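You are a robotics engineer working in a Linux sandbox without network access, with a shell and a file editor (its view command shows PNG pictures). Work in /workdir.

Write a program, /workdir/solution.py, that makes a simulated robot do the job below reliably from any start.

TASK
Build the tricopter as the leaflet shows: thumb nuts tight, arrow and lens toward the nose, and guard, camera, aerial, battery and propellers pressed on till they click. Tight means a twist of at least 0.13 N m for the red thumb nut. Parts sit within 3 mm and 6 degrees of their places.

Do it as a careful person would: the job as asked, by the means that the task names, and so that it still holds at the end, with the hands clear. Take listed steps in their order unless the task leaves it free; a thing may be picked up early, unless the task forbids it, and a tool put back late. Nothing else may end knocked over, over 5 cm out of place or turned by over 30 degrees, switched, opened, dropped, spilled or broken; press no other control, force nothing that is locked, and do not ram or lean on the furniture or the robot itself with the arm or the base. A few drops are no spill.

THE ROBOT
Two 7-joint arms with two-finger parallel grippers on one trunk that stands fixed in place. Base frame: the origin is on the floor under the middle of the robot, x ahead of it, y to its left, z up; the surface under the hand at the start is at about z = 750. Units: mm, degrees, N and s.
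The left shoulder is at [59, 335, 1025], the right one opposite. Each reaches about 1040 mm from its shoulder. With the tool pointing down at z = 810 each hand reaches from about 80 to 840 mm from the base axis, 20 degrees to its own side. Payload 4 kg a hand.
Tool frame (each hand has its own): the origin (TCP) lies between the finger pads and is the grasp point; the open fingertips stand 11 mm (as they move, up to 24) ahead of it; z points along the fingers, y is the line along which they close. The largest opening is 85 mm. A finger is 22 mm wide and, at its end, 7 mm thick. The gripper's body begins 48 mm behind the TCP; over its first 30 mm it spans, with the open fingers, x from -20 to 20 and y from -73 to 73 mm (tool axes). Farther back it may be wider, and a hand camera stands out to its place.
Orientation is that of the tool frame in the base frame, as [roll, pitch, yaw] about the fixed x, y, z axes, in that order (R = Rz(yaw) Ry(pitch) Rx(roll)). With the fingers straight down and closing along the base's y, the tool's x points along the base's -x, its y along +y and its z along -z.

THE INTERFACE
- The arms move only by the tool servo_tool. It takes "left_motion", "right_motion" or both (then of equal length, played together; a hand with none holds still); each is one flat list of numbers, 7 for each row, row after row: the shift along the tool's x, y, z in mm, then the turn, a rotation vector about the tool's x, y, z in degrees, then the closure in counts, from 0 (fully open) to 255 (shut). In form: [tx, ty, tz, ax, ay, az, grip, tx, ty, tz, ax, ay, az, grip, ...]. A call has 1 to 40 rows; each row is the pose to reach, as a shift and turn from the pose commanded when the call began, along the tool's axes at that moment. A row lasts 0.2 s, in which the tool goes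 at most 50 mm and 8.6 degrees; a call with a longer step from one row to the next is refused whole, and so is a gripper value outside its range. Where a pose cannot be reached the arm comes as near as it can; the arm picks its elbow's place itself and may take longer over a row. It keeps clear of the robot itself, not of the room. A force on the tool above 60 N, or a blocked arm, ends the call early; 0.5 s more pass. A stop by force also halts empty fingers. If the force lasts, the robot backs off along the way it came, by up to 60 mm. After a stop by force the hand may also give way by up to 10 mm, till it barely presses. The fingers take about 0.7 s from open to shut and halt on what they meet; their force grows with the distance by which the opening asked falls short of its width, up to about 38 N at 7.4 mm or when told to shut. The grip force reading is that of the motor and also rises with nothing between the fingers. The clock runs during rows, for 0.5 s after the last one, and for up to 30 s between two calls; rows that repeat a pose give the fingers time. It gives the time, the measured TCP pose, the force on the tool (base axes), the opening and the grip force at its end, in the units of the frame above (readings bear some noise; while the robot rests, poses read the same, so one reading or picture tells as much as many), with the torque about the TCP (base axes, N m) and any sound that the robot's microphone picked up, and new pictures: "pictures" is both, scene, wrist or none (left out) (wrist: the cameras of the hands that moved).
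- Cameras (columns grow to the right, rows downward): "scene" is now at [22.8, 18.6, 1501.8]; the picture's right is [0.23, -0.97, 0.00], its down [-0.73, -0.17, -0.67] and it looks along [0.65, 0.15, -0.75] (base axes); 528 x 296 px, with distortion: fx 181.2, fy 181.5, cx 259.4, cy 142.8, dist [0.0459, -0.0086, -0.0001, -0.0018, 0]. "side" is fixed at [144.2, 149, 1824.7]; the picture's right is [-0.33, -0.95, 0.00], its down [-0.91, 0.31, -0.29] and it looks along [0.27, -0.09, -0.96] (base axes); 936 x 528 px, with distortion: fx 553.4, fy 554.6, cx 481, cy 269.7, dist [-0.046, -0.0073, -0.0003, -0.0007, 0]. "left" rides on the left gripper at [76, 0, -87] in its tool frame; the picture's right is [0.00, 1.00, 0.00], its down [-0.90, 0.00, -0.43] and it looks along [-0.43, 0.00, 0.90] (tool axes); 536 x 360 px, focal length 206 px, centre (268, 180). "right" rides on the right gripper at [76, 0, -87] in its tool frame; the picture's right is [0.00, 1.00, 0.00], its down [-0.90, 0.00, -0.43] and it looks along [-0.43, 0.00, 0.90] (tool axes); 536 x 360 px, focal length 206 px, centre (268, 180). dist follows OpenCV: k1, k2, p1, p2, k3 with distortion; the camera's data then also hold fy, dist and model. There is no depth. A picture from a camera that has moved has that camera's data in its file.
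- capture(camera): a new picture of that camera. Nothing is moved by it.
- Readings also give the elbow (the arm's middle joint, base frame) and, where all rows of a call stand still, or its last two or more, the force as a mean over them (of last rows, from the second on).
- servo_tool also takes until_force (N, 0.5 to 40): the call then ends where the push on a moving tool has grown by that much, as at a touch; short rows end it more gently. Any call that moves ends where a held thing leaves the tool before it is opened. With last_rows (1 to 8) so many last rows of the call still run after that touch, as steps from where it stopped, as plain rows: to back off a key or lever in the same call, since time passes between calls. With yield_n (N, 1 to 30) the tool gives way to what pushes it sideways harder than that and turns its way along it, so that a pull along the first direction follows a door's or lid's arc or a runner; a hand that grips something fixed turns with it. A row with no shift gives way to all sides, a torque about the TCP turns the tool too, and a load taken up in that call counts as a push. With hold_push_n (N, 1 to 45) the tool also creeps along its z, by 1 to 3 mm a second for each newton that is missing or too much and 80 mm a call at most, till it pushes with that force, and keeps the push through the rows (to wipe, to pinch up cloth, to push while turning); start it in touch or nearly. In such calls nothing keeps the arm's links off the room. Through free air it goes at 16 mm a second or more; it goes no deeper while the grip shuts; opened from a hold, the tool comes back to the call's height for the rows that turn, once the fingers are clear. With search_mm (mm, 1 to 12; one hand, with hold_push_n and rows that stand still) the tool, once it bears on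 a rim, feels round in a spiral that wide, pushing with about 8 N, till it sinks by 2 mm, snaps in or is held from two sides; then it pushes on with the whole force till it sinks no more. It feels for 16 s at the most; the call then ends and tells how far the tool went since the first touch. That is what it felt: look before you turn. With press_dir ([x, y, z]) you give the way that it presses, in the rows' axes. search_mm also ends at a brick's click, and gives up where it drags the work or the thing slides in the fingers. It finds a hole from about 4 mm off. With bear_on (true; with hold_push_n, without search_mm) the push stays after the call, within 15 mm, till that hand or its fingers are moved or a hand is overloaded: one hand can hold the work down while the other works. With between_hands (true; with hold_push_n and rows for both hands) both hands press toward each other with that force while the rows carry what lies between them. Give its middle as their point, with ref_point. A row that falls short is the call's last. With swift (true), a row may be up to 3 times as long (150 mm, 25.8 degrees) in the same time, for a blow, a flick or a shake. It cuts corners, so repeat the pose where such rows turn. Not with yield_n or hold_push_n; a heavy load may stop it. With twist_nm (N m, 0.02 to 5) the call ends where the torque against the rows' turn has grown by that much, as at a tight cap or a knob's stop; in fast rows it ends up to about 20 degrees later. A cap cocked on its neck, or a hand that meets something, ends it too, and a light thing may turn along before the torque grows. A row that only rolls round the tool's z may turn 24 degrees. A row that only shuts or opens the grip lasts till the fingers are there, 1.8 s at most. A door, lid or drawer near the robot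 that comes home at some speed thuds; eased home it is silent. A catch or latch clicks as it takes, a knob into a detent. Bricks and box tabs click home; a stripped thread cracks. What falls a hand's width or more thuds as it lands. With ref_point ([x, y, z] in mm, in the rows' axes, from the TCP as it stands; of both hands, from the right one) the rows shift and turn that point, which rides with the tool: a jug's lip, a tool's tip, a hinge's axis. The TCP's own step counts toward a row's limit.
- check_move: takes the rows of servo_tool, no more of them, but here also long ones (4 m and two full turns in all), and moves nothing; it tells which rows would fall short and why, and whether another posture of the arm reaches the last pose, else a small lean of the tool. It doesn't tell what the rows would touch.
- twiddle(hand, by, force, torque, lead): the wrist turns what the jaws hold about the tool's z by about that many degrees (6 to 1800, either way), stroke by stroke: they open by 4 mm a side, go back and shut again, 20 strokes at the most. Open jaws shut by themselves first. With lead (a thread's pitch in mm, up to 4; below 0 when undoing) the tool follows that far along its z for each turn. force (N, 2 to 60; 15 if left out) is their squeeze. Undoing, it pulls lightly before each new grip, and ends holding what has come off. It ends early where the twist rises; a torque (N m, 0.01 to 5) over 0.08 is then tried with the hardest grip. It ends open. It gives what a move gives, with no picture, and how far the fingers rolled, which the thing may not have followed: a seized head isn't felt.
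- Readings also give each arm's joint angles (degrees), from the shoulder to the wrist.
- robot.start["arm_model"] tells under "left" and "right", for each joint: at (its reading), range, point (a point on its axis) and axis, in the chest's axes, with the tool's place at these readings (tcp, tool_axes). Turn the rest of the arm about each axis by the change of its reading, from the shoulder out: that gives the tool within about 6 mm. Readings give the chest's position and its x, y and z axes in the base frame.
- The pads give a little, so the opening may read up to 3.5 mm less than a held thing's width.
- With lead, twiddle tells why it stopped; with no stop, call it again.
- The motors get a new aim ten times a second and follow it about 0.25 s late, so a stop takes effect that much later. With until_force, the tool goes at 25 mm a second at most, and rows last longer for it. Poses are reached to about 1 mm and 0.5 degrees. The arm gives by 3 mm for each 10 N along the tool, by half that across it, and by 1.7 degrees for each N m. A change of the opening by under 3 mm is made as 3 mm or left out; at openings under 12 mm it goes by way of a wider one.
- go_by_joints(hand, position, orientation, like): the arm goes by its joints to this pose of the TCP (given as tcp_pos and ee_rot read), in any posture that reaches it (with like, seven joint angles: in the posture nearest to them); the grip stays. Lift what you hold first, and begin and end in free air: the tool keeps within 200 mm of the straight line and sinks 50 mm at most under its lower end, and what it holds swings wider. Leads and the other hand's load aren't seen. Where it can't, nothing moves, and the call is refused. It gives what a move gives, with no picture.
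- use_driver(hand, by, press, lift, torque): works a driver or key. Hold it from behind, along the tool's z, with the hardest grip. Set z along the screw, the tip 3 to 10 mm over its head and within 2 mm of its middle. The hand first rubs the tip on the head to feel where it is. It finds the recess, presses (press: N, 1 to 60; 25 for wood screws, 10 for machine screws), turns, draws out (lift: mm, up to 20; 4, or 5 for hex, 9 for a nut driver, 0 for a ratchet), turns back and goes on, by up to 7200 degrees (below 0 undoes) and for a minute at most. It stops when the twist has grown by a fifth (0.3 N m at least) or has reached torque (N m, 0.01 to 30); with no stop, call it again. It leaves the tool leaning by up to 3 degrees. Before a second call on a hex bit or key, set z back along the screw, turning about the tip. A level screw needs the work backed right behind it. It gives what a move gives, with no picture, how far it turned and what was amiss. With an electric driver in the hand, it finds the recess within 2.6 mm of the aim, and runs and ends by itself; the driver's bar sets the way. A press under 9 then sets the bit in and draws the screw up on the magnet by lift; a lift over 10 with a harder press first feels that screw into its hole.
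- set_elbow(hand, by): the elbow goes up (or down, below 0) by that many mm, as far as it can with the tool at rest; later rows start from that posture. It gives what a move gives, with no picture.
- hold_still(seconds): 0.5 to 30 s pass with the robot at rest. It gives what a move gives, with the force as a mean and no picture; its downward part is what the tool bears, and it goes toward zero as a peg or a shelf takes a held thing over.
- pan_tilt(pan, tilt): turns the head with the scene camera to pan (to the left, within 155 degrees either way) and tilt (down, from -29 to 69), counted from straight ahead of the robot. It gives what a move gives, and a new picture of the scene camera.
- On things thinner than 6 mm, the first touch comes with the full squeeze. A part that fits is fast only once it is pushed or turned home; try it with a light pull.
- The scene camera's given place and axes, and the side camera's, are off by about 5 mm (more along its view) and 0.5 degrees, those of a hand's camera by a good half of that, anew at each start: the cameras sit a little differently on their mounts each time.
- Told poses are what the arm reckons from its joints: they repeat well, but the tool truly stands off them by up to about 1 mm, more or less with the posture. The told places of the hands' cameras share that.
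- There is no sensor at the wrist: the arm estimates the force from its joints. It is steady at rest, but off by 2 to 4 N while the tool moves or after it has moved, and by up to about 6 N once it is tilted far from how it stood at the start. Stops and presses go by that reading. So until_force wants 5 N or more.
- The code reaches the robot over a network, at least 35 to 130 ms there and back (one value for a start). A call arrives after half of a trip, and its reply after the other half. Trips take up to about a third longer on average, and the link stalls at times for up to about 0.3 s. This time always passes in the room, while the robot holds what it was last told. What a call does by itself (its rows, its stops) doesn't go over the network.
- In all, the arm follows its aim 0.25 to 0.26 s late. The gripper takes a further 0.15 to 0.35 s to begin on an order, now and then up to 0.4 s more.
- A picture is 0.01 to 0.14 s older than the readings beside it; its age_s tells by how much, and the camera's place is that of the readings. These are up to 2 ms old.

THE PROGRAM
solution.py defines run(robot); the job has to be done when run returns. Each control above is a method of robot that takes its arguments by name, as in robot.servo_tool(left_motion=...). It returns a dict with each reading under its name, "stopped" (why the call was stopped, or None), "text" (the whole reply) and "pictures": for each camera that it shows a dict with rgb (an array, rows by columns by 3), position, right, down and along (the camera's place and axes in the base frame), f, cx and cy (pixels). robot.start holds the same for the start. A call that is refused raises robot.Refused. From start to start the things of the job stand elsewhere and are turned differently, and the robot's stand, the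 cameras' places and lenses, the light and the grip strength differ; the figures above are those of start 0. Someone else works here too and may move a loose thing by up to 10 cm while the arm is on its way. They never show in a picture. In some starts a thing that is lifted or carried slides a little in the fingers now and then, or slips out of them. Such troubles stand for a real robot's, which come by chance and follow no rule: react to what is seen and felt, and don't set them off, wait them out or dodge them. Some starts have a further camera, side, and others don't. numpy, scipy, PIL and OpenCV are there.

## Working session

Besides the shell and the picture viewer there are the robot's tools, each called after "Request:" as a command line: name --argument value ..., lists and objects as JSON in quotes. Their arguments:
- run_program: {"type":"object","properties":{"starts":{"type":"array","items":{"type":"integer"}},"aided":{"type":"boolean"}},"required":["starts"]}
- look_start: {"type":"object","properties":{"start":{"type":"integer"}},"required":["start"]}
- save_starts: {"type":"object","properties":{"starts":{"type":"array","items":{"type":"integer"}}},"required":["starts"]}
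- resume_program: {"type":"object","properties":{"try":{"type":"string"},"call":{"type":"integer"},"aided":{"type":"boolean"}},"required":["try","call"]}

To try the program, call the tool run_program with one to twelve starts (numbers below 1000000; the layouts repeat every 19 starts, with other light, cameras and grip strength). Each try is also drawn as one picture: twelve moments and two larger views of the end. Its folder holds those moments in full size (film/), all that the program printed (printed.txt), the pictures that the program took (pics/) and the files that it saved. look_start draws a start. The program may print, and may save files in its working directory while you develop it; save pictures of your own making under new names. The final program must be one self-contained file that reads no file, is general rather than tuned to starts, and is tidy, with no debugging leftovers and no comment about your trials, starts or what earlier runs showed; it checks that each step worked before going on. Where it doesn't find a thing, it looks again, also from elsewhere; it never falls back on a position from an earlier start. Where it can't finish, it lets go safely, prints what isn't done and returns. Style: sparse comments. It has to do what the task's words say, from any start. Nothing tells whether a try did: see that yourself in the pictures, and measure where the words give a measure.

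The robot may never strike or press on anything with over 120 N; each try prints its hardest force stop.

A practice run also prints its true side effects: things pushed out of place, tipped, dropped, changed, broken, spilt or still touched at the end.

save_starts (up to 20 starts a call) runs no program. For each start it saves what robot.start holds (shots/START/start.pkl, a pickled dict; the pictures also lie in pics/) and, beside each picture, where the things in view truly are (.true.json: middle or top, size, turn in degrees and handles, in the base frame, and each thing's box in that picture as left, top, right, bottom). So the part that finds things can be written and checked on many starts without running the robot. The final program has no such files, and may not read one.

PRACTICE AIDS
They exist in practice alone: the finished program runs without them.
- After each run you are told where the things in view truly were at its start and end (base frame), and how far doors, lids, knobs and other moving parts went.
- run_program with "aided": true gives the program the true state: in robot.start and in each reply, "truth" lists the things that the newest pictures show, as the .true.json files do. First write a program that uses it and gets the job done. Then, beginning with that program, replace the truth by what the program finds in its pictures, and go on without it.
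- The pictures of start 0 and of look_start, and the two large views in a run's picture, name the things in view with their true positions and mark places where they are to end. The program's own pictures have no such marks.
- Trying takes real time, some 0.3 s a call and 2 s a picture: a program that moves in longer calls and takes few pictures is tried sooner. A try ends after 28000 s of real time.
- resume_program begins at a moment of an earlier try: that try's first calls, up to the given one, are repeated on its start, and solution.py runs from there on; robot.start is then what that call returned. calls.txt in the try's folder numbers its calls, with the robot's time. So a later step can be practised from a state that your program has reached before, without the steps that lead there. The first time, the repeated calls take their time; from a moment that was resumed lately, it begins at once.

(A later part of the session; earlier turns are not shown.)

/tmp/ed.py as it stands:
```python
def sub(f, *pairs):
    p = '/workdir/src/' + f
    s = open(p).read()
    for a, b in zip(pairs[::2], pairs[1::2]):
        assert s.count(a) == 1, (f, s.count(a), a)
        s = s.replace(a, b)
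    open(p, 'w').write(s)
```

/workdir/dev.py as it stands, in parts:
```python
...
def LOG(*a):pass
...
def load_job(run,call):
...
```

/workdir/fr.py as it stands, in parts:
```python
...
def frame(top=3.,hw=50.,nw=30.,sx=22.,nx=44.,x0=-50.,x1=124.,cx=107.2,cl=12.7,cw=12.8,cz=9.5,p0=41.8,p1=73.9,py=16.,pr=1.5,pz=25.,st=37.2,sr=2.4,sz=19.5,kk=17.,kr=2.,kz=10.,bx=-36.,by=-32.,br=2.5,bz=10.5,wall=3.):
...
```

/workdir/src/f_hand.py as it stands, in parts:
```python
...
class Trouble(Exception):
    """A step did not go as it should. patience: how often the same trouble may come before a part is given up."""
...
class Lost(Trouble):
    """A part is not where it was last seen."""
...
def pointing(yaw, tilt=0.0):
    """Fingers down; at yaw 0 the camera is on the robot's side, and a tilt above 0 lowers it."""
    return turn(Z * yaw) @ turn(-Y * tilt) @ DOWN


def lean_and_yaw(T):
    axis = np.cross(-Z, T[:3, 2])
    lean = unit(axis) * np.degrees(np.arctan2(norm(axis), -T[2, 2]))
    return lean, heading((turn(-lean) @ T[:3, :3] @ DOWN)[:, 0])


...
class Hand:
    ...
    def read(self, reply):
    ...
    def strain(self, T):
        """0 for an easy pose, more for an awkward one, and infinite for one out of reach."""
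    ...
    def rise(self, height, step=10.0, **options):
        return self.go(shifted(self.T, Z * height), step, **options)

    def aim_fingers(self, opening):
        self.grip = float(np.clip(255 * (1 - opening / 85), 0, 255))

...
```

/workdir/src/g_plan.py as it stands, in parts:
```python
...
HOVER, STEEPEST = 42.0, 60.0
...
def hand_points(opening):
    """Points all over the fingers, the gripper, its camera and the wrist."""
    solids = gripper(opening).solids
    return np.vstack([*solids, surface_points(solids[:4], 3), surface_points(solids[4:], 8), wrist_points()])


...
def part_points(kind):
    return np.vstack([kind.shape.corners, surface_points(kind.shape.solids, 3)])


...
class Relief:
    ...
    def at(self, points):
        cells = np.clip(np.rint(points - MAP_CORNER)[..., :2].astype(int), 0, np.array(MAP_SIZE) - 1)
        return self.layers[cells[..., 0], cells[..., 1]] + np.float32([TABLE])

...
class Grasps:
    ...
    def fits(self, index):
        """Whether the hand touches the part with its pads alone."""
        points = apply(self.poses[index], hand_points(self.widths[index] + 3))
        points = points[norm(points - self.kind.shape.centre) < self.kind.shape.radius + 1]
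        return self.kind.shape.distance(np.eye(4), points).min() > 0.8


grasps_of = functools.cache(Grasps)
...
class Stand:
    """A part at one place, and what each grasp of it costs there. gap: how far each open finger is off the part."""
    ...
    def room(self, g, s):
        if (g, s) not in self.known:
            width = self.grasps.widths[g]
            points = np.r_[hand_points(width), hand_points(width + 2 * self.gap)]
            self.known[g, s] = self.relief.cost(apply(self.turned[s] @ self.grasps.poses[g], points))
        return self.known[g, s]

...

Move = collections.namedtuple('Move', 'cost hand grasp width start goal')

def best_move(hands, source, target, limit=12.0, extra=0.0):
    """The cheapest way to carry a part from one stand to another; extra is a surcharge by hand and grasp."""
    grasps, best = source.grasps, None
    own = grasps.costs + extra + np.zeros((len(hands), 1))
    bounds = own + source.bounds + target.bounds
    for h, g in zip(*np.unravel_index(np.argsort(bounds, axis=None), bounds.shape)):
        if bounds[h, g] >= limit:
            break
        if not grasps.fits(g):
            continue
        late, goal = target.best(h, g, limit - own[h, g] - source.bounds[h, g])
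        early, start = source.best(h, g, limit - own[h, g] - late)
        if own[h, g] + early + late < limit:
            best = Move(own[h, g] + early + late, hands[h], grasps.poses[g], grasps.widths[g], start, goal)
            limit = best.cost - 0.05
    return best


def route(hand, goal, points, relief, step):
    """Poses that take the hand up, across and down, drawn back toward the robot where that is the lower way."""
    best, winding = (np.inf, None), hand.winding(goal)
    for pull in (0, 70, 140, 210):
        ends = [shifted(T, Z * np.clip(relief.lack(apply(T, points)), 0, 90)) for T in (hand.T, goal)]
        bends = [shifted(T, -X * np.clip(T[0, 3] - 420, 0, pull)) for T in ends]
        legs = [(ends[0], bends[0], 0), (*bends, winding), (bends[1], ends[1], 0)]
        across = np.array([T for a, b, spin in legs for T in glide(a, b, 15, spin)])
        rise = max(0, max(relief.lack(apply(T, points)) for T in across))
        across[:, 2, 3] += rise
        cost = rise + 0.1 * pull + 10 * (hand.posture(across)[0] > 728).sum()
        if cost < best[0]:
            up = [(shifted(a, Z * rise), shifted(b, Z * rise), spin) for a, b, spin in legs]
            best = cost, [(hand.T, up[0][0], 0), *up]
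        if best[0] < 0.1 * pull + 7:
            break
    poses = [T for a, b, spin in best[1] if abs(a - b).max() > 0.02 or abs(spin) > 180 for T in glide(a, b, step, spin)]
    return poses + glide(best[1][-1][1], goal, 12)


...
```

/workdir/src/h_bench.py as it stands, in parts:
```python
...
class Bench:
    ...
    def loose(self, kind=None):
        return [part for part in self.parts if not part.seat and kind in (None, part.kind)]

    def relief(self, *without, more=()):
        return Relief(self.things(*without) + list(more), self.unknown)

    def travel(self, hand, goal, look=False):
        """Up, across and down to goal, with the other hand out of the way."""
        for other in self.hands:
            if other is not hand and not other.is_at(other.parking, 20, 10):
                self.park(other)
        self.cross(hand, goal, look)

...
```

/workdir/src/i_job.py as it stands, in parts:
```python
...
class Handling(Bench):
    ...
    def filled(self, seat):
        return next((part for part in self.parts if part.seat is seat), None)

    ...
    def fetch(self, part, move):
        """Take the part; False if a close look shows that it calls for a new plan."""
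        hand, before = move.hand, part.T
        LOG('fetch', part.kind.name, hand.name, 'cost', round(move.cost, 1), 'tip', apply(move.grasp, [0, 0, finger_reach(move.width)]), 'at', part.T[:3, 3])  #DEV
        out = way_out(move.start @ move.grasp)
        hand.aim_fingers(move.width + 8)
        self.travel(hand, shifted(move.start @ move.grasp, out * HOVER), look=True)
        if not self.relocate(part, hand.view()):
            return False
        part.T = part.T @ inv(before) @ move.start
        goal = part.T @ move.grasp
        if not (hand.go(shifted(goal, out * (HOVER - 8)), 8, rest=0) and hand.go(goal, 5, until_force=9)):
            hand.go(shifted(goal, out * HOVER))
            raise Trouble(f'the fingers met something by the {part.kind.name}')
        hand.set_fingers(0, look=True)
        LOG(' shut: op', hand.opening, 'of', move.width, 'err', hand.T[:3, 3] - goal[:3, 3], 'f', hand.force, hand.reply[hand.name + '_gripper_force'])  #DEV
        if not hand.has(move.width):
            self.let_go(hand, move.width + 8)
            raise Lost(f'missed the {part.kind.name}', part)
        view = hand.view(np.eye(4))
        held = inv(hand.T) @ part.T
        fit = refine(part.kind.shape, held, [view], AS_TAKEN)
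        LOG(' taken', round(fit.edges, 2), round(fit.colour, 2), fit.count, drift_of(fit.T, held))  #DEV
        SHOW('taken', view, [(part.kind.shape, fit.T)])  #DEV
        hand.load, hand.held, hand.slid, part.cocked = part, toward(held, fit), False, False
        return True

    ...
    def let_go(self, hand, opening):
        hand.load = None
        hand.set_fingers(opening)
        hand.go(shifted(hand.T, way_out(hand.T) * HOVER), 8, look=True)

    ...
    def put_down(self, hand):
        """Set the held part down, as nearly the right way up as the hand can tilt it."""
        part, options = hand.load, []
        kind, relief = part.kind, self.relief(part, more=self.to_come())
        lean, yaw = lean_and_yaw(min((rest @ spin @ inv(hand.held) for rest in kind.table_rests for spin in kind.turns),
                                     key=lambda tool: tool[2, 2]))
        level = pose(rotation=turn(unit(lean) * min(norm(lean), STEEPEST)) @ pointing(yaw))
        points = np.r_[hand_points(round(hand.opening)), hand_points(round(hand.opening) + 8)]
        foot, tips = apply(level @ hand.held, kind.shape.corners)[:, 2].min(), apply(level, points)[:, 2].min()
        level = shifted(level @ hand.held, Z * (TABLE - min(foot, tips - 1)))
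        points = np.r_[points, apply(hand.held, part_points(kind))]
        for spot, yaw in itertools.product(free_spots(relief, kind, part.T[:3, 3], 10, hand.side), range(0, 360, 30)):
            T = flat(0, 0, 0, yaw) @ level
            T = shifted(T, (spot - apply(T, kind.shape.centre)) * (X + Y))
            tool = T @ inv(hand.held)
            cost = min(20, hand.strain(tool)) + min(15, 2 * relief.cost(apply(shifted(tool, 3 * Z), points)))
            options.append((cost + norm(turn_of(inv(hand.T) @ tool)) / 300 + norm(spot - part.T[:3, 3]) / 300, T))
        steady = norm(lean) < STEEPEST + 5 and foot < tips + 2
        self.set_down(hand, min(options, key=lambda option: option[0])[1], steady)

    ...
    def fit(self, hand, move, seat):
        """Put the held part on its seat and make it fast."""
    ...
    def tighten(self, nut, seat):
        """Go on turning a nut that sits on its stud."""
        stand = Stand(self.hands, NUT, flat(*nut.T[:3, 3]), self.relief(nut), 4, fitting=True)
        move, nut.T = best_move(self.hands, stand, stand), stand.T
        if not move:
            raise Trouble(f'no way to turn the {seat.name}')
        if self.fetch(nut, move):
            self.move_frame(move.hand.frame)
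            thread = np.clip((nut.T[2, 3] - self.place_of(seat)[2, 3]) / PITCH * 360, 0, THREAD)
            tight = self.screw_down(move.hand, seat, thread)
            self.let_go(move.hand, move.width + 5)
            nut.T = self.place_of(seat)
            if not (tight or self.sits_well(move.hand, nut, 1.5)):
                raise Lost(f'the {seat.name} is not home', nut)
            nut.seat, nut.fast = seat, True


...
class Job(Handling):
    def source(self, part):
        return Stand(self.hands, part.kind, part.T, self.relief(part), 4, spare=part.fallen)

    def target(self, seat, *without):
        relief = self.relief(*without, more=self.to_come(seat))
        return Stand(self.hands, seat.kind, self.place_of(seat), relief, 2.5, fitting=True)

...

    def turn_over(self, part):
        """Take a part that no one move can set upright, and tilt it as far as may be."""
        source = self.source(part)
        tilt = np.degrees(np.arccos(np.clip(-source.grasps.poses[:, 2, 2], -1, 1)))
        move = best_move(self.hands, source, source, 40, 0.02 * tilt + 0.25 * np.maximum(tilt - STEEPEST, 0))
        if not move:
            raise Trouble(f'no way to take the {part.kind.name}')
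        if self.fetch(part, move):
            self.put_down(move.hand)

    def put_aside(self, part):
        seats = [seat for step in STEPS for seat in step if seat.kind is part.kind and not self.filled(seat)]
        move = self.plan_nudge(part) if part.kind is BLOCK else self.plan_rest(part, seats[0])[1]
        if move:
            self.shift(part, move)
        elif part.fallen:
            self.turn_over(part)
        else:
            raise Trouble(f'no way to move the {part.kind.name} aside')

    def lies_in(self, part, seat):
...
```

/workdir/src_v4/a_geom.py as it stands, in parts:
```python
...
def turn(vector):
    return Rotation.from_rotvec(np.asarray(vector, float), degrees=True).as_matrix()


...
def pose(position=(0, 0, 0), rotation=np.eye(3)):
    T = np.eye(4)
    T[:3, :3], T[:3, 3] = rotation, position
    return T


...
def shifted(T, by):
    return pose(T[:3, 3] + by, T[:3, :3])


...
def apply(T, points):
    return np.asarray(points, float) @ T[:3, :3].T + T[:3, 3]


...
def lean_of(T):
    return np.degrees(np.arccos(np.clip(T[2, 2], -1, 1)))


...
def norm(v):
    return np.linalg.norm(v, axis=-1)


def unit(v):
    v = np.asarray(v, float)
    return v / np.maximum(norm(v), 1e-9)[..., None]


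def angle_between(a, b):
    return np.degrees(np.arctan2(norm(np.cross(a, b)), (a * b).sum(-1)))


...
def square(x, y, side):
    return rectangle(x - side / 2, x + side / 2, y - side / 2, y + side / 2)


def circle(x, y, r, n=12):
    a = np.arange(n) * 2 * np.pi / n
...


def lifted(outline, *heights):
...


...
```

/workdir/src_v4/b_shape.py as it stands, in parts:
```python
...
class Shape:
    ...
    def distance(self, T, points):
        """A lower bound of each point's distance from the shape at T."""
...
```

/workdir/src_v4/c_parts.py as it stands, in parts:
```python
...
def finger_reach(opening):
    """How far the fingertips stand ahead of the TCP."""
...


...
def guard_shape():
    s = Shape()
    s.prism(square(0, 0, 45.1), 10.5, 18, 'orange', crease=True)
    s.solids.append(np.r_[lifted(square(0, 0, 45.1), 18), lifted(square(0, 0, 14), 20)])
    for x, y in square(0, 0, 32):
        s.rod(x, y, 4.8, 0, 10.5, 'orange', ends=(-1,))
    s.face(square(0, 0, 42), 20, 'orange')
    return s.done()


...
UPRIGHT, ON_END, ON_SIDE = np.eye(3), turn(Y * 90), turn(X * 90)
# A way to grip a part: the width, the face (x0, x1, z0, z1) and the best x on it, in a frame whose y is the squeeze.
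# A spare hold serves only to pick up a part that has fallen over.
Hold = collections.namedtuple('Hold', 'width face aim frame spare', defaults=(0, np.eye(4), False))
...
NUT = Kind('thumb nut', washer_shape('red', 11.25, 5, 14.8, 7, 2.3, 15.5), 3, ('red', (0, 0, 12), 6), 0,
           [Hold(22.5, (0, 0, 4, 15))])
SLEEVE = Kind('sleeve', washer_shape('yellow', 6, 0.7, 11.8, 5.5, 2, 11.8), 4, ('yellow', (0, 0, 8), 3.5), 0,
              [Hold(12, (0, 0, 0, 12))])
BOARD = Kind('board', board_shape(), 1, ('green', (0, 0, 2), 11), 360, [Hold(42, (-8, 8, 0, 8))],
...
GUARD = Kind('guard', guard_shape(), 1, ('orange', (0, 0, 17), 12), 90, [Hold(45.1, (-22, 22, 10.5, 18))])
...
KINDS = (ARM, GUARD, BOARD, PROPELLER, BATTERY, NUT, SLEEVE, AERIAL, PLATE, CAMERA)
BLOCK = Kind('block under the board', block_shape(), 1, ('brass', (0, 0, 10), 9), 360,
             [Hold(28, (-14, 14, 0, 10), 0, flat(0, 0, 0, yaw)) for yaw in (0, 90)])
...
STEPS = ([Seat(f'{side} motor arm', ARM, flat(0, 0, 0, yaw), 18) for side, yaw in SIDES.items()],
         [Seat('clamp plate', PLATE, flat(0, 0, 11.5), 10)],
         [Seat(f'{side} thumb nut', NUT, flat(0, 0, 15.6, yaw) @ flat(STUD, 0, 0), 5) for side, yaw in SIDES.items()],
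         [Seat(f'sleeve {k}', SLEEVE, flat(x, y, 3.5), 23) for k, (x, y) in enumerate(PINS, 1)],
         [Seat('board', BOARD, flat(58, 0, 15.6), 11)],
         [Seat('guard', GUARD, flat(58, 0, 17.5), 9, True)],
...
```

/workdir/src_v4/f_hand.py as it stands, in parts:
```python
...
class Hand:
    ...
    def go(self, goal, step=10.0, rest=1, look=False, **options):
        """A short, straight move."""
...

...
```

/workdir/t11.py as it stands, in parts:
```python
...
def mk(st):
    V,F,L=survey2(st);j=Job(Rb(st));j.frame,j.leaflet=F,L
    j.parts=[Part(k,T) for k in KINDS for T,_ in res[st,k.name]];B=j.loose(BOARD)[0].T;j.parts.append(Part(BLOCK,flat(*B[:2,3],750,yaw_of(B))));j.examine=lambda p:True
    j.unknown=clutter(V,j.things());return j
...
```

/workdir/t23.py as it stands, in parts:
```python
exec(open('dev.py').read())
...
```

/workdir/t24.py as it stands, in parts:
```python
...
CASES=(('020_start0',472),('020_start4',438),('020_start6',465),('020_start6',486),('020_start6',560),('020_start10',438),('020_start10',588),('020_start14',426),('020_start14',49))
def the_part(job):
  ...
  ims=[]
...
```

View /tmp/a.png

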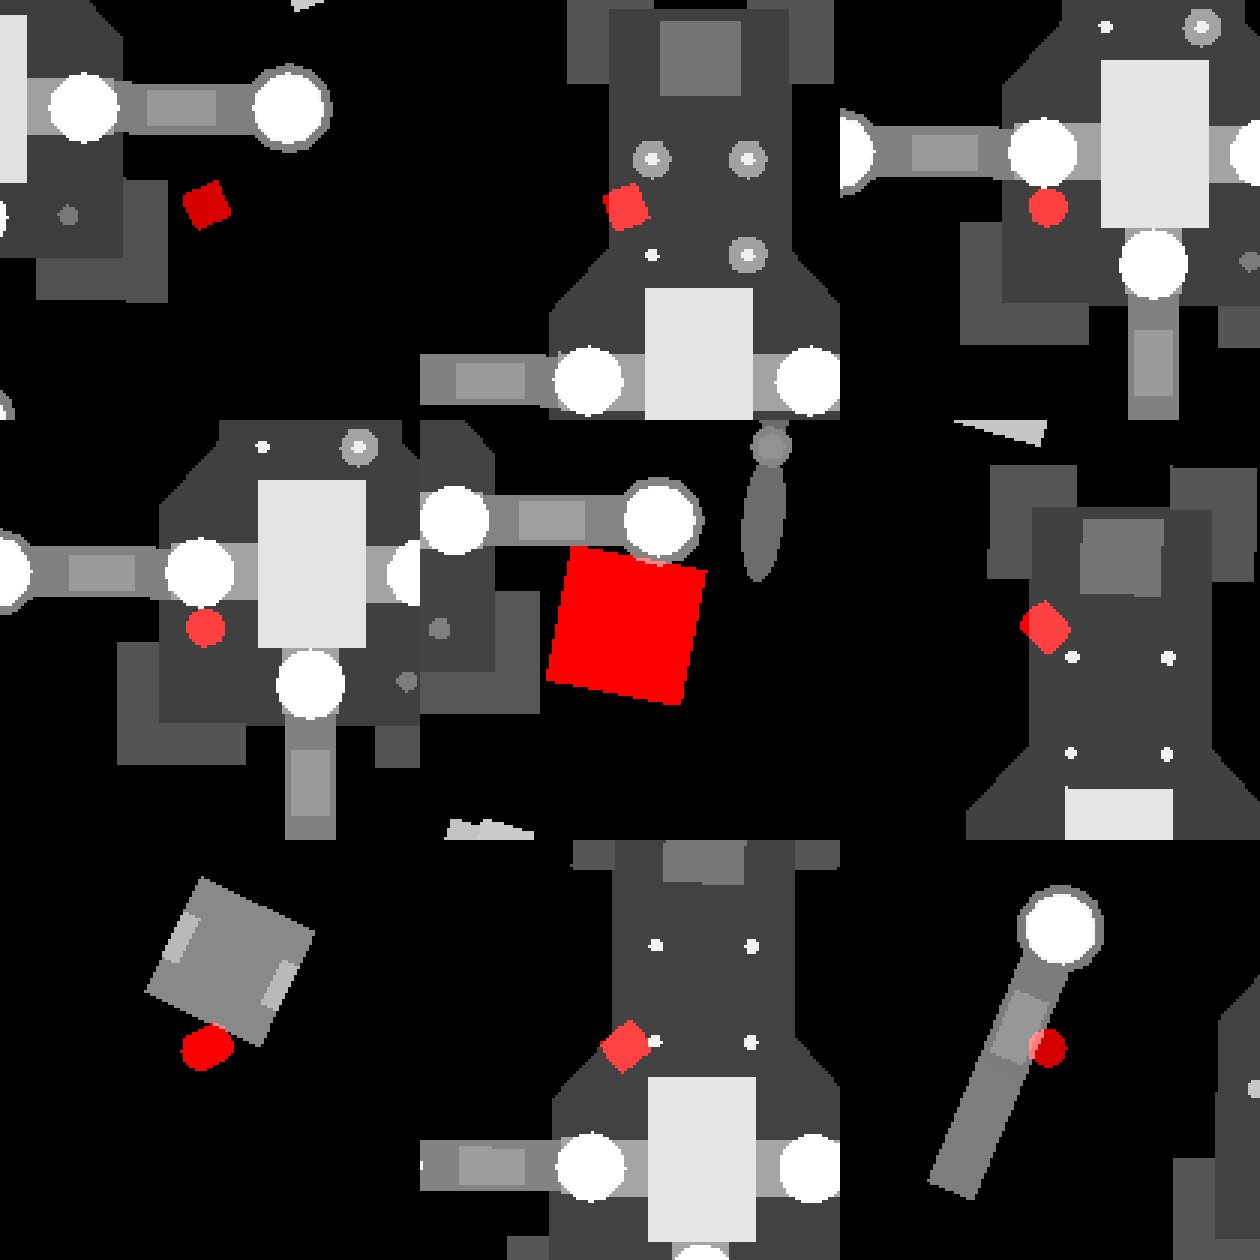

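```bash
cd /workdir && cat > t25.py <<'EOF'
exec(open('t24.py').read().split("if __name__")[0])
for run,call in CASES:
    job=load_job(run,call);p=the_part(job) or (job.loose(GUARD)[0] if call>100 else min(job.loose(SLEEVE),key=lambda p:norm(p.T[:3,3]-job.frame[:3,3])))
    s=job.source(p);m=best_move(job.hands,s,s,40)
    seat=next(x for st in STEPS for x in st if x.kind is p.kind and not job.filled(x));t=job.target(seat,*job.loose());mt=best_move(job.hands,t,t,40)
    b=(s.bounds+s.grasps.costs).min(0);o=np.argsort(b);o=o[np.isfinite(b[o])]
    print(run,call,p.kind.name,'src',m and round(m.cost,1),'tgt',mt and round(mt.cost,1),'n',len(o),'fit',sum(s.grasps.fits(g) for g in o),'unknown',s.relief.at(p.T[:3,3])[-1],flush=True)
EOF
python t25.py; cat /tmp/f0.txt /tmp/f1.txt | wc -l
```

```text
020_start0 472 sleeve src None tgt 1.5 n 16 fit 16 unknown 750.0
020_start4 438 sleeve src None tgt 1.6 n 14 fit 14 unknown 750.0
020_start6 465 sleeve src None tgt 1.6 n 112 fit 112 unknown 750.0
020_start6 486 sleeve src None tgt 1.6 n 82 fit 82 unknown 750.0
020_start6 560 guard src None tgt 4.7 n 170 fit 0 unknown 750.0
020_start10 438 sleeve src None tgt 1.5 n 46 fit 46 unknown 750.0
020_start10 588 sleeve src None tgt 1.4 n 8 fit 8 unknown 750.0
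020_start14 426 sleeve src None tgt 1.4 n 52 fit 52 unknown 750.0
020_start14 49 sleeve src None tgt 1.4 n 24 fit 24 unknown 750.0
2
```

```bash
cd /workdir && cat > t26.py <<'EOF'
exec(open('t24.py').read().split("if __name__")[0])
job=load_job('020_start6',560);p=job.loose(GUARD)[0];print(p.T.round(2),[ (q.kind.name,q.T[:3,3].round()) for q in job.loose()])
s=job.source(p);G=s.grasps
tip=np.array([apply(T,[0,0,finger_reach(w)]) for T,w in zip(G.poses,G.widths)]);pitch=np.degrees(np.arctan2(G.poses[:,0,2],-G.poses[:,2,2]))
for g in np.nonzero((abs(pitch)<1)&(abs(tip[:,0])<1))[0]: print(g,tip[g],G.fits(g),G.costs[g].round(1),s.tips[g],s.strain[:,g].round(1).tolist(),[s.room(g,k) for k in range(4)])
b=(s.bounds+s.grasps.costs).min(0);o=np.argsort(b);o=o[np.isfinite(b[o])]
print([(tip[g].round(),round(pitch[g])) for g in o[:10]])
EOF
python t26.py; cat /tmp/f0.txt /tmp/f1.txt
```

```text
[[   0.98    0.19    0.    515.97]
 [  -0.19    0.98    0.   -114.25]
 [  -0.     -0.      1.    748.83]
 [   0.      0.      0.      1.  ]] [('guard', array([ 516., -114.,  749.])), ('block under the board', array([ 673., -159.,  750.])), ('propeller', array([ 576., -163.,  749.])), ('propeller', array([ 646., -321.,  749.])), ('propeller', array([504., 215., 750.])), ('battery', array([729., -23., 750.])), ('aerial', array([ 386., -158.,  757.])), ('camera', array([440., -73., 750.]))]
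853 [0.  0.  4.5] False 0.2 [inf inf inf inf] [[inf, inf, inf, inf], [inf, inf, inf, inf]] [np.float64(inf), np.float64(inf), np.float64(inf), np.float64(inf)]
854 [0.  0.  5.5] False 0.2 [inf inf inf inf] [[inf, inf, inf, inf], [inf, inf, inf, inf]] [np.float64(inf), np.float64(inf), np.float64(inf), np.float64(inf)]
855 [0.  0.  6.5] True 0.2 [inf inf inf inf] [[inf, inf, inf, inf], [inf, inf, inf, inf]] [np.float64(inf), np.float64(inf), np.float64(inf), np.float64(inf)]
856 [0.  0.  7.5] False 0.1 [inf inf inf inf] [[inf, inf, inf, inf], [inf, inf, inf, inf]] [np.float64(inf), np.float64(inf), np.float64(inf), np.float64(inf)]
857 [0.  0.  8.5] False 0.1 [1.05  inf 1.05  inf] [[0.8, inf, 0.0, inf], [0.7, inf, 0.0, inf]] [np.float64(1.0499999999999998), np.float64(inf), np.float64(1.0499999999999998), np.float64(inf)]
858 [0.  0.  9.5] False 0.1 [ 0. inf  0. inf] [[0.8, inf, 0.0, inf], [0.7, inf, 0.0, inf]] [np.float64(0.15), np.float64(inf), np.float64(0.15), np.float64(inf)]
859 [ 0.   0.  10.5] False 0.4 [ 0. inf  0. inf] [[0.8, inf, 0.0, inf], [0.7, inf, 0.0, inf]] [np.float64(0.15), np.float64(inf), np.float64(0.15), np.float64(inf)]
860 [ 0.   0.  11.5] False 0.7 [ 0. inf  0. inf] [[0.8, inf, 0.0, inf], [0.7, inf, 0.0, inf]] [np.float64(0.15), np.float64(inf), np.float64(0.15), np.float64(inf)]
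861 [ 0.   0.  12.5] False 0.9 [ 0. inf  0. inf] [[0.8, inf, 0.0, inf], [0.7, inf, 0.0, inf]] [np.float64(0.15), np.float64(inf), np.float64(0.15), np.float64(inf)]
862 [ 0.   0.  13.5] False 1.2 [ 0. inf  0. inf] [[0.8, inf, 0.0, inf], [0.7, inf, 0.0, inf]] [np.float64(0.15), np.float64(inf), np.float64(0.15), np.float64(inf)]
[(array([ 0.,  0., 10.]), 0), (array([ 3.,  0., 10.]), 0), (array([ 0.,  0., 10.]), 0), (array([ 6.,  0., 10.]), 0), (array([-3.,  0., 10.]), 0), (array([ 3.,  0., 10.]), 0), (array([ 9.,  0., 10.]), 0), (array([ 6.,  0., 10.]), 0), (array([12.,  0., 10.]), 0), (array([-3.,  0., 10.]), 0)]
020_start0 230 thumb nut 0.75 [453.  33. 774.] 69 truth [452.0, 33.0, 774.0] 75 d 1.0  11
020_start0 336 thumb nut 0.87 [470.  84. 764.] 179 truth [470.0, 84.0, 763.0] 180 d 0.9  13
020_start0 357 thumb nut 0.95 [388. 101. 761.] 96 truth [389.0, 100.0, 762.0] 90 d 1.6  12
020_start0 46 sleeve 0.91 [556. 118. 756.] 1 truth [556.0, 119.0, 756.0] 0 d 0.7  9
020_start0 123 clamp plate 0.91 [545. 238. 756.] 0 truth [544.0, 238.0, 756.0] 0 d 1.0  38
```

```bash
cd /workdir && cat > /tmp/e4.py <<'EOF'
from ed import sub
sub('c_parts.py',
"np.r_[lifted(square(0, 0, 45.1), 18), lifted(square(0, 0, 14), 20)]", "np.r_[lifted(square(0, 0, 45.1), 17, 18), lifted(square(0, 0, 14), 20)]",
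'''           [Hold(22.5, (0, 0, 4, 15))])''', '''           [Hold(22.5, (0, 0, 4, 15)), Hold(15.5, (-5, 5, -5, 5), 0, pose(Z * 7.75, ON_SIDE), True)])''',
'''              [Hold(12, (0, 0, 0, 12))])''', '''              [Hold(12, (0, 0, 0, 12)), Hold(11.8, (-4, 4, -4, 4), 0, pose(Z * 5.9, ON_SIDE), True)])''',
"# A spare hold serves only to pick up a part that has fallen over.", "# A spare hold serves only to pick up a part that has fallen over or is hemmed in.")
sub('g_plan.py',
"'cost hand grasp width start goal'", "'cost hand grasp width gap start goal'",
"            best = Move(own[h, g] + early + late, hands[h], grasps.poses[g], grasps.widths[g], start, goal)",
"            best = Move(own[h, g] + early + late, hands[h], grasps.poses[g], grasps.widths[g], source.gap, start, goal)")
sub('i_job.py',
'''        hand, before = move.hand, part.T
''', '''        hand, before, opening = move.hand, part.T, move.width + 2 * move.gap
''',
"        hand.aim_fingers(move.width + 8)\n", "        hand.aim_fingers(opening)\n",
"            self.let_go(hand, move.width + 8)\n", "            self.let_go(hand, opening)\n",
'''        level = pose(rotation=turn(unit(lean) * min(norm(lean), STEEPEST)) @ pointing(yaw))
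''', '''        by_its_ends = not kind.period and abs(hand.held[1, 2]) > 0.7
        level = pose(rotation=turn(unit(lean) * min(norm(lean), 0 if by_its_ends else STEEPEST)) @ pointing(yaw))
''',
'''    def turn_over(self, part):
        """Take a part that no one move can set upright, and tilt it as far as may be."""
        source = self.source(part)
        tilt = np.degrees(np.arccos(np.clip(-source.grasps.poses[:, 2, 2], -1, 1)))
        move = best_move(self.hands, source, source, 40, 0.02 * tilt + 0.25 * np.maximum(tilt - STEEPEST, 0))
        if not move:
            raise Trouble(f'no way to take the {part.kind.name}')
        if self.fetch(part, move):
            self.put_down(move.hand)
''', '''    def any_grasp(self, part, *without):
        """A way to take the part at all; best one that lets the hand set it upright."""
        grasps, relief = grasps_of(part.kind), self.relief(part, *without)
        tilt = angle_between(grasps.poses[:, :3, 2], -Z)
        extra = 0.02 * tilt + 0.25 * np.maximum(tilt - STEEPEST, 0) + 4 * grasps.spare
        stands = (Stand(self.hands, part.kind, part.T, relief, gap, spare=True) for gap in (4, 2))
        return next(filter(None, (best_move(self.hands, stand, stand, 40, extra) for stand in stands)), None)

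    def work_loose(self, part):
        """Bring a part that no one move puts right into the open, or first take away what hems it in."""
        near = [other for other in self.loose() if other is not part and other.kind is not BLOCK
                and other.kind.shape.distance(other.T, apply(part.T, part_points(part.kind))).min() < 30]
        for other in [part] + near:
            move = (other is part or self.any_grasp(part, other)) and self.any_grasp(other)
            if move:
                if self.fetch(other, move):
                    self.put_down(move.hand)
                return
        raise Trouble(f'no way to take the {part.kind.name}')
''',
'''        elif part.fallen:
            self.turn_over(part)
        else:
            raise Trouble(f'no way to move the {part.kind.name} aside')
''', '''        elif part.kind is BLOCK:
            raise Trouble(f'no way to move the {part.kind.name} aside')
        else:
            self.work_loose(part)
''',
'''        if not move:
            raise Trouble(f'no way to take the {kind.name}')
        if self.fetch(part, move):
            self.fit(move.hand, move, seat)
''', '''        if not np.isfinite(target.least):
            raise Trouble(f'no room to fit the {seat.name}')
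        if not move:
            return self.work_loose(part)
        if self.fetch(part, move):
            self.fit(move.hand, move, seat)
''')
EOF
PYTHONPATH=/workdir python /tmp/e4.py
cat > t25.py <<'EOF'
exec(open('t24.py').read().split("if __name__")[0])
for k in KINDS:
    G=grasps_of(k);tip=np.array([apply(T,[0,0,finger_reach(w)]) for T,w in zip(G.poses,G.widths)])
    st=np.nonzero((G.poses[:,2,2]<-0.999)&(G.costs<G.costs.min()+0.6)&~G.spare)[0];print(k.name,len(G.costs),len(st),sum(G.fits(g) for g in st))
for run,call in CASES:
    job=load_job(run,call);p=the_part(job) or (job.loose(GUARD)[0] if call>100 else min(job.loose(SLEEVE),key=lambda p:norm(p.T[:3,3]-job.frame[:3,3])))
    if lean_of(p.T)>90:p.T=p.T@pose(2*p.kind.shape.centre,turn(X*180))
    def fetch(part,m):print('  fetch',part.kind.name,m.hand.name,round(m.cost,1),'gap',m.gap,'w',m.width,'tilt',round(angle_between((m.start@m.grasp)[:3,2],-Z)));return False
    job.fetch=fetch;print(run,call,p.kind.name);t0=time.time()
    try:job.put_aside(p)
    except Trouble as e:print('  ',e)
    print('   t',round(time.time()-t0),flush=True)
EOF
python t25.py; cat /tmp/f0.txt /tmp/f1.txt | grep -c . ; grep -h BAD /tmp/f0.txt /tmp/f1.txt
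```

```text
motor arm 7160 132 132
guard 1662 60 60
board 2226 34 34
propeller 2289 46 46
battery 5006 128 128
thumb nut 2307 39 39
sleeve 2264 44 44
aerial 2135 92 91
clamp plate 6508 220 4
camera 6698 152 152
020_start0 472 sleeve
  fetch sleeve left 20.5 gap 4 w 11.8 tilt 10
   t 2
020_start4 438 sleeve
   no way to take the sleeve
   t 3
020_start6 465 sleeve
  fetch sleeve left 6.3 gap 2 w 12.0 tilt 1
   t 5
020_start6 486 sleeve
  fetch sleeve left 6.5 gap 2 w 12.0 tilt 2
   t 4
020_start6 560 guard
  fetch guard right 0.7 gap 4 w 45.1 tilt 0
   t 1
020_start10 438 sleeve
  fetch sleeve right 8.0 gap 2 w 12.0 tilt 12
   t 1
020_start10 588 sleeve
  fetch board right 0.5 gap 4 w 42 tilt 0
   t 2
020_start14 426 sleeve
   no way to take the sleeve
   t 1
020_start14 49 sleeve
  fetch motor arm right 7.1 gap 4 w 16.0 tilt 45
   t 3
18
020_start0 26 motor arm 0.17 [360.  38. 809.] 88 truth [349.0, 6.0, 768.0] 0 d 53.4 BAD 22
```

```bash
cd /workdir && cat > /tmp/e5.py <<'EOF'
from ed import sub
sub('g_plan.py',
'''def route(hand, goal, points, relief, step):
''', '''def best_drag(hands, kind, T, relief):
    """A hand, its pose with the shut fingertips on top of a part, and a way along which to draw it into the open."""
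    body, ways, options = apply(T, part_points(kind)), [], [(np.inf, None, None, None)]
    crest = body[body[:, 2] > body[:, 2].max() - 0.7].mean(0)
    around = lifted(circle(0, 0, kind.shape.radius + 8, 24), 0) + apply(T, kind.shape.centre)
    for reach, angle in itertools.product((12, 20), range(0, 360, 20)):
        way = reach * turn(Z * angle) @ X
        if all(np.isfinite(relief.cost(body + 2.5 * Z + way * share)) for share in (0.3, 0.6, 1)):
            ways.append((10 * (relief.at(around + way)[:, -2] > around[:, 2]).mean(), way))
    for crowd, way in sorted(ways, key=lambda item: item[0])[:8]:
        for yaw, x, y in itertools.product(range(0, 360, 15), (-7, 0, 7), (-4, 0, 4)):
            tool = pose(crest, pointing(yaw)) @ pose((x, y, -finger_reach(0)))
            points = apply(tool, hand_points(0))
            cost = crowd + max(relief.cost(points + way * share) for share in (0, 0.3, 0.6, 1))
            cost += 0.1 * np.hypot(x, y) + abs(unit(way) @ tool[:3, 1])
            options += [(cost + hand.strain(shifted(tool, Z * 17)), hand, tool, way) for hand in hands if cost < 30]
    return min(options, key=lambda option: option[0])[1:]


def route(hand, goal, points, relief, step):
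''')
sub('i_job.py',
'''                return
        raise Trouble(f'no way to take the {part.kind.name}')
''', '''                return
        self.drag(part)

    def drag(self, part):
        hand, tool, way = best_drag(self.hands, part.kind, part.T, self.relief(part))
        if not hand:
            raise Trouble(f'no way to take the {part.kind.name}')
        hand.aim_fingers(0)
        self.travel(hand, shifted(tool, Z * 17))
        hand.go(shifted(tool, Z * -2), 2, until_force=7)
        LOG('drag', part.kind.name, hand.name, way, 'touch', hand.T[:3, 3] - tool[:3, 3], hand.force)  #DEV
        hand.go(shifted(hand.T, way - Z), 3, until_force=15)
        LOG(' dragged', hand.T[:3, 3] - tool[:3, 3], hand.force, hand.stopped)  #DEV
        hand.rise(HOVER, 8)
        part.T = shifted(part.T, way)
        raise Lost(f'the {part.kind.name} was drawn into the open', part)
''')
EOF
PYTHONPATH=/workdir python /tmp/e5.py
cat > t25.py <<'EOF'
exec(open('t24.py').read().split("if __name__")[0])
for run,call in CASES:
    job=load_job(run,call);p=the_part(job) or (job.loose(GUARD)[0] if call>100 else min(job.loose(SLEEVE),key=lambda p:norm(p.T[:3,3]-job.frame[:3,3])))
    t0=time.time();h,T,w=best_drag(job.hands,p.kind,p.T,job.relief(p))
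    print(run,call,h and (h.name,(T[:3,3]-apply(p.T,p.kind.shape.centre)).round(),round(lean_and_yaw(T)[1]),w.round()),round(time.time()-t0),flush=True)
EOF
python t25.py; cat /tmp/f0.txt /tmp/f1.txt | grep -c . ; grep -h BAD /tmp/f0.txt /tmp/f1.txt
```

```text
020_start0 472 ('right', array([-1.,  3., 30.]), -120, array([-10., -17.,   0.])) 6
020_start4 438 ('left', array([ 1.,  8., 30.]), 105, array([-3., 20.,  0.])) 6
020_start6 465 ('left', array([-7.,  2., 30.]), 165, array([-19.,   7.,   0.])) 5
020_start6 486 ('left', array([-7.,  2., 30.]), 165, array([-19.,   7.,   0.])) 5
020_start6 560 ('right', array([-0., -0., 34.]), 180, array([-20.,   0.,   0.])) 7
020_start10 438 ('right', array([ 2.,  3., 31.]), -120, array([10., 17.,  0.])) 6
020_start10 588 ('right', array([ 0., -1., 32.]), 135, array([-15.,  13.,   0.])) 6
020_start14 426 ('right', array([ 4.,  4., 30.]), -105, array([ 3., 20.,  0.])) 5
020_start14 49 ('right', array([-4., -6., 30.]), -120, array([-10., -17.,   0.])) 5
26
020_start0 26 motor arm 0.17 [360.  38. 809.] 88 truth [349.0, 6.0, 768.0] 0 d 53.4 BAD 22
```

```bash
cd /workdir && pkill -f t23.py; cat /tmp/f0.txt /tmp/f1.txt | cut -c1-110; sed -i 's/j.examine=lambda p:True/j.examine=lambda p,*a,**k:setattr(p,"examined",True) or True/' t11.py; export OMP_NUM_THREADS=1 OPENBLAS_NUM_THREADS=1; (python t11.py 0 2 4 6 8 10 12 14 16 18 > /tmp/p0.txt 2>&1 &); python t11.py 1 3 5 7 9 11 13 15 17 > /tmp/p1.txt 2>&1; sleep 25; cat /tmp/p0.txt /tmp/p1.txt | cut -c1-420
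```

```text
020_start0 230 thumb nut 0.75 [453.  33. 774.] 69 truth [452.0, 33.0, 774.0] 75 d 1.0  11
020_start0 336 thumb nut 0.87 [470.  84. 764.] 179 truth [470.0, 84.0, 763.0] 180 d 0.9  13
020_start0 357 thumb nut 0.95 [388. 101. 761.] 96 truth [389.0, 100.0, 762.0] 90 d 1.6  12
020_start0 46 sleeve 0.91 [556. 118. 756.] 1 truth [556.0, 119.0, 756.0] 0 d 0.7  9
020_start0 472 sleeve 0.87 [469. -47. 756.] 87 truth [469.0, -48.0, 756.0] 90 d 0.7  8
020_start0 506 sleeve 0.9 [366. -25. 755.] 3 truth [366.0, -25.0, 756.0] 0 d 0.9  9
020_start0 55 motor arm 0.82 [456. 324. 768.] 0 truth [456.0, 324.0, 768.0] 0 d 0.3  12
020_start0 597 board 0.5 [ 622. -141.  754.] 0 truth [621.0, -142.0, 754.0] 0 d 1.1  30
020_start0 89 motor arm 0.84 [423.  63. 770.] 2 truth [422.0, 63.0, 770.0] 2 d 1.1  29
020_start10 124 clamp plate 0.86 [581. 195. 756.] 2 truth [582.0, 194.0, 756.0] 0 d 1.5  38
020_start10 244 thumb nut 0.82 [502.   5. 776.] 42 truth [502.0, 6.0, 777.0] 44 d 0.9  9
020_start10 438 sleeve 0.86 [584.   4. 760.] 82 truth [585.0, 4.0, 760.0] 90 d 1.3  14
020_start10 480 sleeve 0.88 [584.   5. 760.] 86 truth [585.0, 4.0, 760.0] 90 d 1.2  16
020_start10 516 sleeve 0.94 [605.  45. 755.] 3 truth [606.0, 44.0, 756.0] 0 d 1.5  16
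020_start10 540 sleeve 0.94 [ 322. -173.  755.] 85 truth [322.0, -173.0, 756.0] 90 d 0.7  7
020_start10 568 sleeve 0.87 [ 593. -155.  758.] 50 truth [594.0, -154.0, 758.0] 56 d 1.4  11
020_start0 123 clamp plate 0.91 [545. 238. 756.] 0 truth [544.0, 238.0, 756.0] 0 d 1.0  38
020_start0 26 motor arm 0.17 [360.  38. 809.] 88 truth [349.0, 6.0, 768.0] 0 d 53.4 BAD 22
020_start0 340 thumb nut 0.81 [470.  84. 765.] 172 truth [470.0, 84.0, 763.0] 180 d 2.1  9
020_start0 370 thumb nut 0.86 [614. 135. 756.] 1 truth [613.0, 135.0, 757.0] 0 d 1.5  9
020_start0 466 sleeve 0.91 [469. -48. 755.] 86 truth [469.0, -48.0, 756.0] 90 d 1.1  10
020_start0 492 sleeve 0.86 [469. -48. 756.] 89 truth [469.0, -48.0, 756.0] 90 d 0.4  11
020_start0 525 sleeve 0.9 [578.  46. 778.] 26 truth [578.0, 46.0, 779.0] 26 d 0.9  10
020_start0 554 sleeve 0.87 [540.  14. 778.] 41 truth [539.0, 14.0, 779.0] 41 d 1.1  11
020_start0 617 guard 0.87 [559.  30. 779.] 2 truth [559.0, 30.0, 780.0] 0 d 1.2  24
020_start10 115 clamp plate 0.88 [645. 278. 755.] 0 truth [646.0, 278.0, 756.0] 0 d 0.9  35
020_start10 23 motor arm 0.75 [424. 162. 769.] 1 truth [425.0, 161.0, 768.0] 0 d 2.1  24
020_start10 35 motor arm 0.82 [447.  46. 775.] 7 truth [448.0, 45.0, 775.0] 7 d 1.2  39
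0 25 mot r1.7, **SHIFT sleeve r0.6[565. 115.], mot l2.3, **SHIFT propeller r0.9[ 525. -185.], mot l4.3, cla l1.1, thu l1.5, thu l1.7, thu l2.2, sle l0.8, sle l0.9, sle l1.3, sle r1.4, boa r1.5, gua r0.3, Pr0.5, **SHIFT aerial r4.6/45/-45[575. 135.], aer l0.5, Pl0.5, **SHIFT camera r1.5/-15/-15[578. -99.], cam r0.5, Pr0.5, bat r2.3, Pr0.5, pro r0.9, Pr0.5, pro r1.0, Pr0.5, pro l1.6, Pl0.5
2 21 mot l1.2, **SHIFT propeller l0.5[455. -85.], mot l1.6, **SHIFT propeller l1.2[485. 265.], mot l3.2, cla l1.2, thu l1.5, thu l1.5, thu l2.9, sle l0.8, sle l1.0, sle r1.6, sle r2.1/-15/-15, boa r1.6/-15/-15, gua r1.0, Pl0.6, **SHIFT aerial l4.6/-45/45[425.  -5.], aer r0.2, Pr0.5, **SHIFT camera r1.3/-15/-15[422.  -1.], cam l0.4, Pl0.5, bat r2.4, Pr0.5, pro r0.9, Pr0.5, pro r1.0, Pr0.5, pro l1.5, Pl0.5
4 18 mot l1.5, mot l1.9, **SHIFT guard l0.2[ 495. -105.], mot l2.5, cla l2.1, thu l1.5, thu l1.6, thu l3.2, sle l0.9, sle l0.9, sle r1.5, sle r2.1/-15/-15, boa r2.1/-15/-15, gua l0.6, Pl0.5, **SHIFT aerial l4.8/-45/45[475. 205.], aer l0.2, Pl0.5, cam l1.1/-15/-15, Pl0.5, bat l2.1, Pl0.5, pro r1.2, Pr0.5, pro r1.1, Pr0.5, pro l2.3/-15/-15, Pl0.5
6 22 mot l1.4, **SHIFT thumb nut l0.1[485. 115.], mot l1.9, **SHIFT propeller l0.4[505. 215.], mot l3.2, cla l1.2, thu l1.5, thu l1.6, thu l1.7, sle r1.2, sle r1.0, sle l1.6, sle r2.2, boa r1.7, gua r0.4, Pr0.5, **SHIFT aerial r4.3/45/-45[445. 105.], aer r0.2, Pr0.5, cam r0.2, Pr0.6, **SHIFT battery r1.4/-30/-30[415.  65.], bat r2.2, Pr0.5, pro r0.9, Pr0.5, pro r1.1, Pr0.5, pro l1.3, Pr0.6
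8 18 mot l1.2, mot l1.3, **SHIFT camera l0.4[440. 146.], mot r2.1, cla l4.0/15/15, thu l1.5, thu l2.0, thu l2.8, sle l1.0, sle r1.3, sle l1.7, sle r2.4/-15/-15, boa r2.1/-15/-15, gua r1.0, Pl0.6, **SHIFT aerial r5.1/-45/45[395. -55.], aer r0.2, Pr0.5, cam l1.1, Pl0.5, bat r2.5, Pr0.5, pro r0.9, Pr0.5, pro r1.0, Pr0.5, pro r2.8/-15/-15, Pl0.6
10 20 mot r1.2, mot l1.8, **SHIFT aerial r5.3/45/-45[565. 155.], mot r3.9, cla l1.5, thu l1.5, thu l1.7, thu l2.1, sle l0.9, sle l1.3, sle l2.5, sle r3.5/15/15, boa r1.5, gua l1.1, Pl0.5, aer l0.2, Pl0.5, cam r1.5, Pr0.5, bat r2.2, Pr0.5, pro r0.9, Pr0.5, **SHIFT propeller r4.0/15/15[595. 115.], pro l1.2, Pl0.5, **SHIFT propeller r4.0/-30/-30[595. 115.], pro l0.9, Pl0.5
12 21 mot l1.1, mot l1.5, **SHIFT propeller r0.9[405. 115.], mot l4.2, cla l2.0, thu l1.5, thu l1.5, thu l2.2, sle l0.9, sle l0.9, sle l1.1, sle r1.4, boa r1.5, gua r0.4, Pr0.5, **SHIFT aerial l6.3/-45/45[475. 155.], aer l0.5, Pl0.5, cam r1.5/-15/-15, Pl0.7, bat r1.9, Pr0.5, pro r0.9, Pr0.5, pro r1.1, Pr0.5, pro l1.5, Pl0.5
14 24 mot l1.3, mot l1.7, **SHIFT sleeve l0.5[495.  75.], mot l1.9, cla l1.2, thu r1.8, thu r1.6, thu l3.3, sle l1.1, sle l1.4, sle r2.2/-15/-15, sle r3.3/-15/-15, boa r1.6, gua r0.3, Pr0.5, **SHIFT aerial r0.3[408.  97.], **SHIFT aerial l5.0/45/-45[545. 145.], aer l0.5, Pl0.5, cam r0.7, Pr0.5, **SHIFT battery r1.2/-30/-30[515. 145.], bat r1.9, Pr0.5, pro l1.3, Pl0.5, pro r2.2, Pr0.5, pro r2.3, Pr0.5
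16 24 mot r1.2, mot l1.6, **SHIFT motor arm l3.9/30/30[620. 308.], mot l1.5, cla l1.2, thu l1.5, thu r1.8, thu r3.4, sle r0.9, sle r1.0, sle r1.1, sle r2.7, boa r1.5, gua r0.6, Pr0.5, **SHIFT aerial l2.9[565. 119.], **SHIFT aerial l4.6/45/-45[575. -75.], aer r0.2, Pr0.5, cam r0.1, Pr0.5, bat r2.1, Pr0.5, pro r1.2, Pr0.5, pro l1.8, Pl0.5, pro r3.0/15/15, Pr0.6
18 18 mot l1.2, mot l1.5, **SHIFT thumb nut l0.1[465. 135.], mot l1.8, cla l2.1, thu l1.5, thu l1.6, thu r2.8, sle r0.9, sle r1.0, sle r1.2, sle l1.6, boa r1.9, gua r1.3, Pr0.5, **SHIFT aerial r4.6/45/-45[575.  35.], aer r0.3, Pr0.5, cam r0.1, Pr0.5, bat r2.1, Pr0.5, pro r1.0, Pr0.5, pro r1.0, Pr0.5, pro r2.6/15/15, Pr0.5
1 24 mot l1.2, **SHIFT sleeve l0.5[565. 115.], mot l1.3, **SHIFT thumb nut l0.1[385. -35.], **SHIFT motor arm l1.9/15/15[547. 288.], mot l1.9, cla l1.2, thu l1.5, thu l1.5, thu l2.1, sle l0.9, sle l0.9, sle l1.3, sle l1.4, boa r1.8, gua r2.1/15/15, Pr0.5, **SHIFT aerial l7.6/45/-45[585. -75.], aer r0.2, Pr0.5, cam r0.1, Pr0.5, bat r3.3, Pr0.5, pro r1.0, Pr0.5, pro r1.1, Pr0.5, pro l1.4, Pl0.5
3 17 mot l1.3, mot l1.4, **SHIFT propeller l0.5[425. -25.], mot l3.0/15/15, cla l1.2, thu l1.5, thu l1.5, thu l2.1, sle l0.9, sle l1.5, sle r1.8, sle r2.1/-15/-15, boa r1.6/-15/-15, gua r1.7/-15/-15, Pl0.6, **SHIFT aerial r4.3/45/-45[625. -15.], aer r0.2, Pr0.5, cam l1.4, Pl0.5, bat r3.0, Pr0.5, pro r0.9, Pr0.5, pro r1.0, Pr0.5, pro r2.6/-15/-15, Pl0.6
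5 25 mot l1.3, **SHIFT sleeve l0.6[455. -45.], mot l1.7, **SHIFT propeller l0.7[465. 165.], mot l2.0, cla l2.2, thu l1.5, thu l2.7, **SHIFT thumb nut l0.8/-15/-15[445.  25.], thu l1.5, sle l0.9, sle l1.9/-15/-15, sle r2.4/-15/-15, sle r3.7/-15/-15, boa r1.6/-15/-15, gua l1.5, Pl0.5, **SHIFT aerial r2.9/-15/-15[554. -97.], **SHIFT aerial r4.7/45/-45[ 615. -155.], aer r0.5, Pr0.5, cam l1.3, Pl1.4, **SHIFT battery r3.5/
7 18 mot l1.2, **SHIFT aerial l5.6/45/-45[ 625. -125.], mot l2.8, **SHIFT board l1.3[ 465. -125.], **SHIFT block under the board l0.8[588. -48.], mot l3.4/-15/-15, cla l2.1, thu l1.5, thu l1.5, thu l1.9, sle l1.5, sle r1.5, sle r1.8/-15/-15, sle l2.5, boa l1.7, gua l1.1, Pl0.5, aer r0.5, Pr0.5, cam r1.2/-15/-15, Pl0.6, bat r1.9, Pr0.5, pro r0.9, Pr0.5, pro r0.9, Pr0.5, pro r3.6/15/15, Pl0.6
9 21 mot l1.3, mot l1.8, mot l2.6, cla l1.7, thu l1.5, thu r1.8, thu l2.3, sle l1.1, sle r1.6, sle r2.1/-15/-15, sle l2.5/-15/-15, boa r1.9, gua r0.7, Pr0.5, **SHIFT aerial r0.1[429. 123.], **SHIFT aerial l4.8/45/-45[455. -75.], aer r0.3, Pr0.5, cam r1.1/-15/-15, Pl0.7, bat r1.8, Pr0.5, pro r0.9, Pr0.5, pro r1.0, Pr0.5, pro l1.2, Pl0.5
11 22 mot l1.5, mot l2.1, **SHIFT sleeve l0.5[405. -65.], mot l3.9, cla l1.7, thu l1.5, thu l2.8, **SHIFT thumb nut l0.7/-15/-15[ 595. -105.], thu r1.9, sle r1.2, sle l1.2, sle l0.9, sle r2.4/-15/-15, boa r2.1/-15/-15, gua r1.0, Pl0.6, **SHIFT aerial r4.3/-45/45[405. -85.], aer r0.2, Pr0.5, cam r1.1/-15/-15, Pl0.6, bat r2.2, Pr0.5, pro r0.9, Pr0.5, pro r0.9, Pr0.5, pro l1.9, Pl0.5
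13 21 mot l1.5, **SHIFT battery l0.1[ 475. -125.], mot l1.4, **SHIFT propeller l1.2[415.  45.], mot l2.6, cla l1.2, thu l1.5, thu l1.7, thu l2.9, sle l0.9, sle l0.9, sle l1.1, sle r2.5/-15/-15, boa r2.2/-15/-15, gua r1.4/-15/-15, Pl0.6, **SHIFT aerial r4.5/45/-45[615. -15.], aer r0.2, Pr0.5, cam r2.8/15/15, Pl0.6, bat l2.4, Pl0.5, pro l0.8, Pl0.5, pro l1.2, Pl0.5, pro l1.7, Pl0.5
15 22 mot l1.2, mot l1.3, mot l2.3, cla l1.1, thu l1.5, thu l3.0, **SHIFT thumb nut l0.9/-15/-15[475. 145.], thu l1.5, sle l0.9, sle l1.8/-15/-15, sle r2.7/-15/-15, **SHIFT sleeve r2.5/-30/-30[455. -45.], sle l1.4, boa r1.9/-15/-15, gua r1.2/-15/-15, Pl0.6, **SHIFT aerial r0.7[444. 130.], **SHIFT aerial l4.6/45/-45[ 605. -135.], aer r0.2, Pr0.5, cam l2.4/-15/-15, Pl1.5, bat r3.3, Pl0.6, pro r0.9, Pr0.5, pro r1.0, Pr0
17 22 mot r1.2, mot l1.5, mot l1.6, cla l1.2, thu l1.5, thu l2.3, thu r2.4, sle l1.2, sle r1.5, sle r1.8, sle l2.4/-15/-15, boa r2.1, gua r0.3, Pr0.5, **SHIFT aerial r1.9[440.  66.], **SHIFT aerial l5.1/45/-45[425. -95.], aer r0.2, Pr0.5, cam r1.2, Pr0.7, bat r3.0, Pr0.5, pro r0.9, Pr0.5, pro r0.9, Pr0.5, pro r2.6, Pr0.5
```

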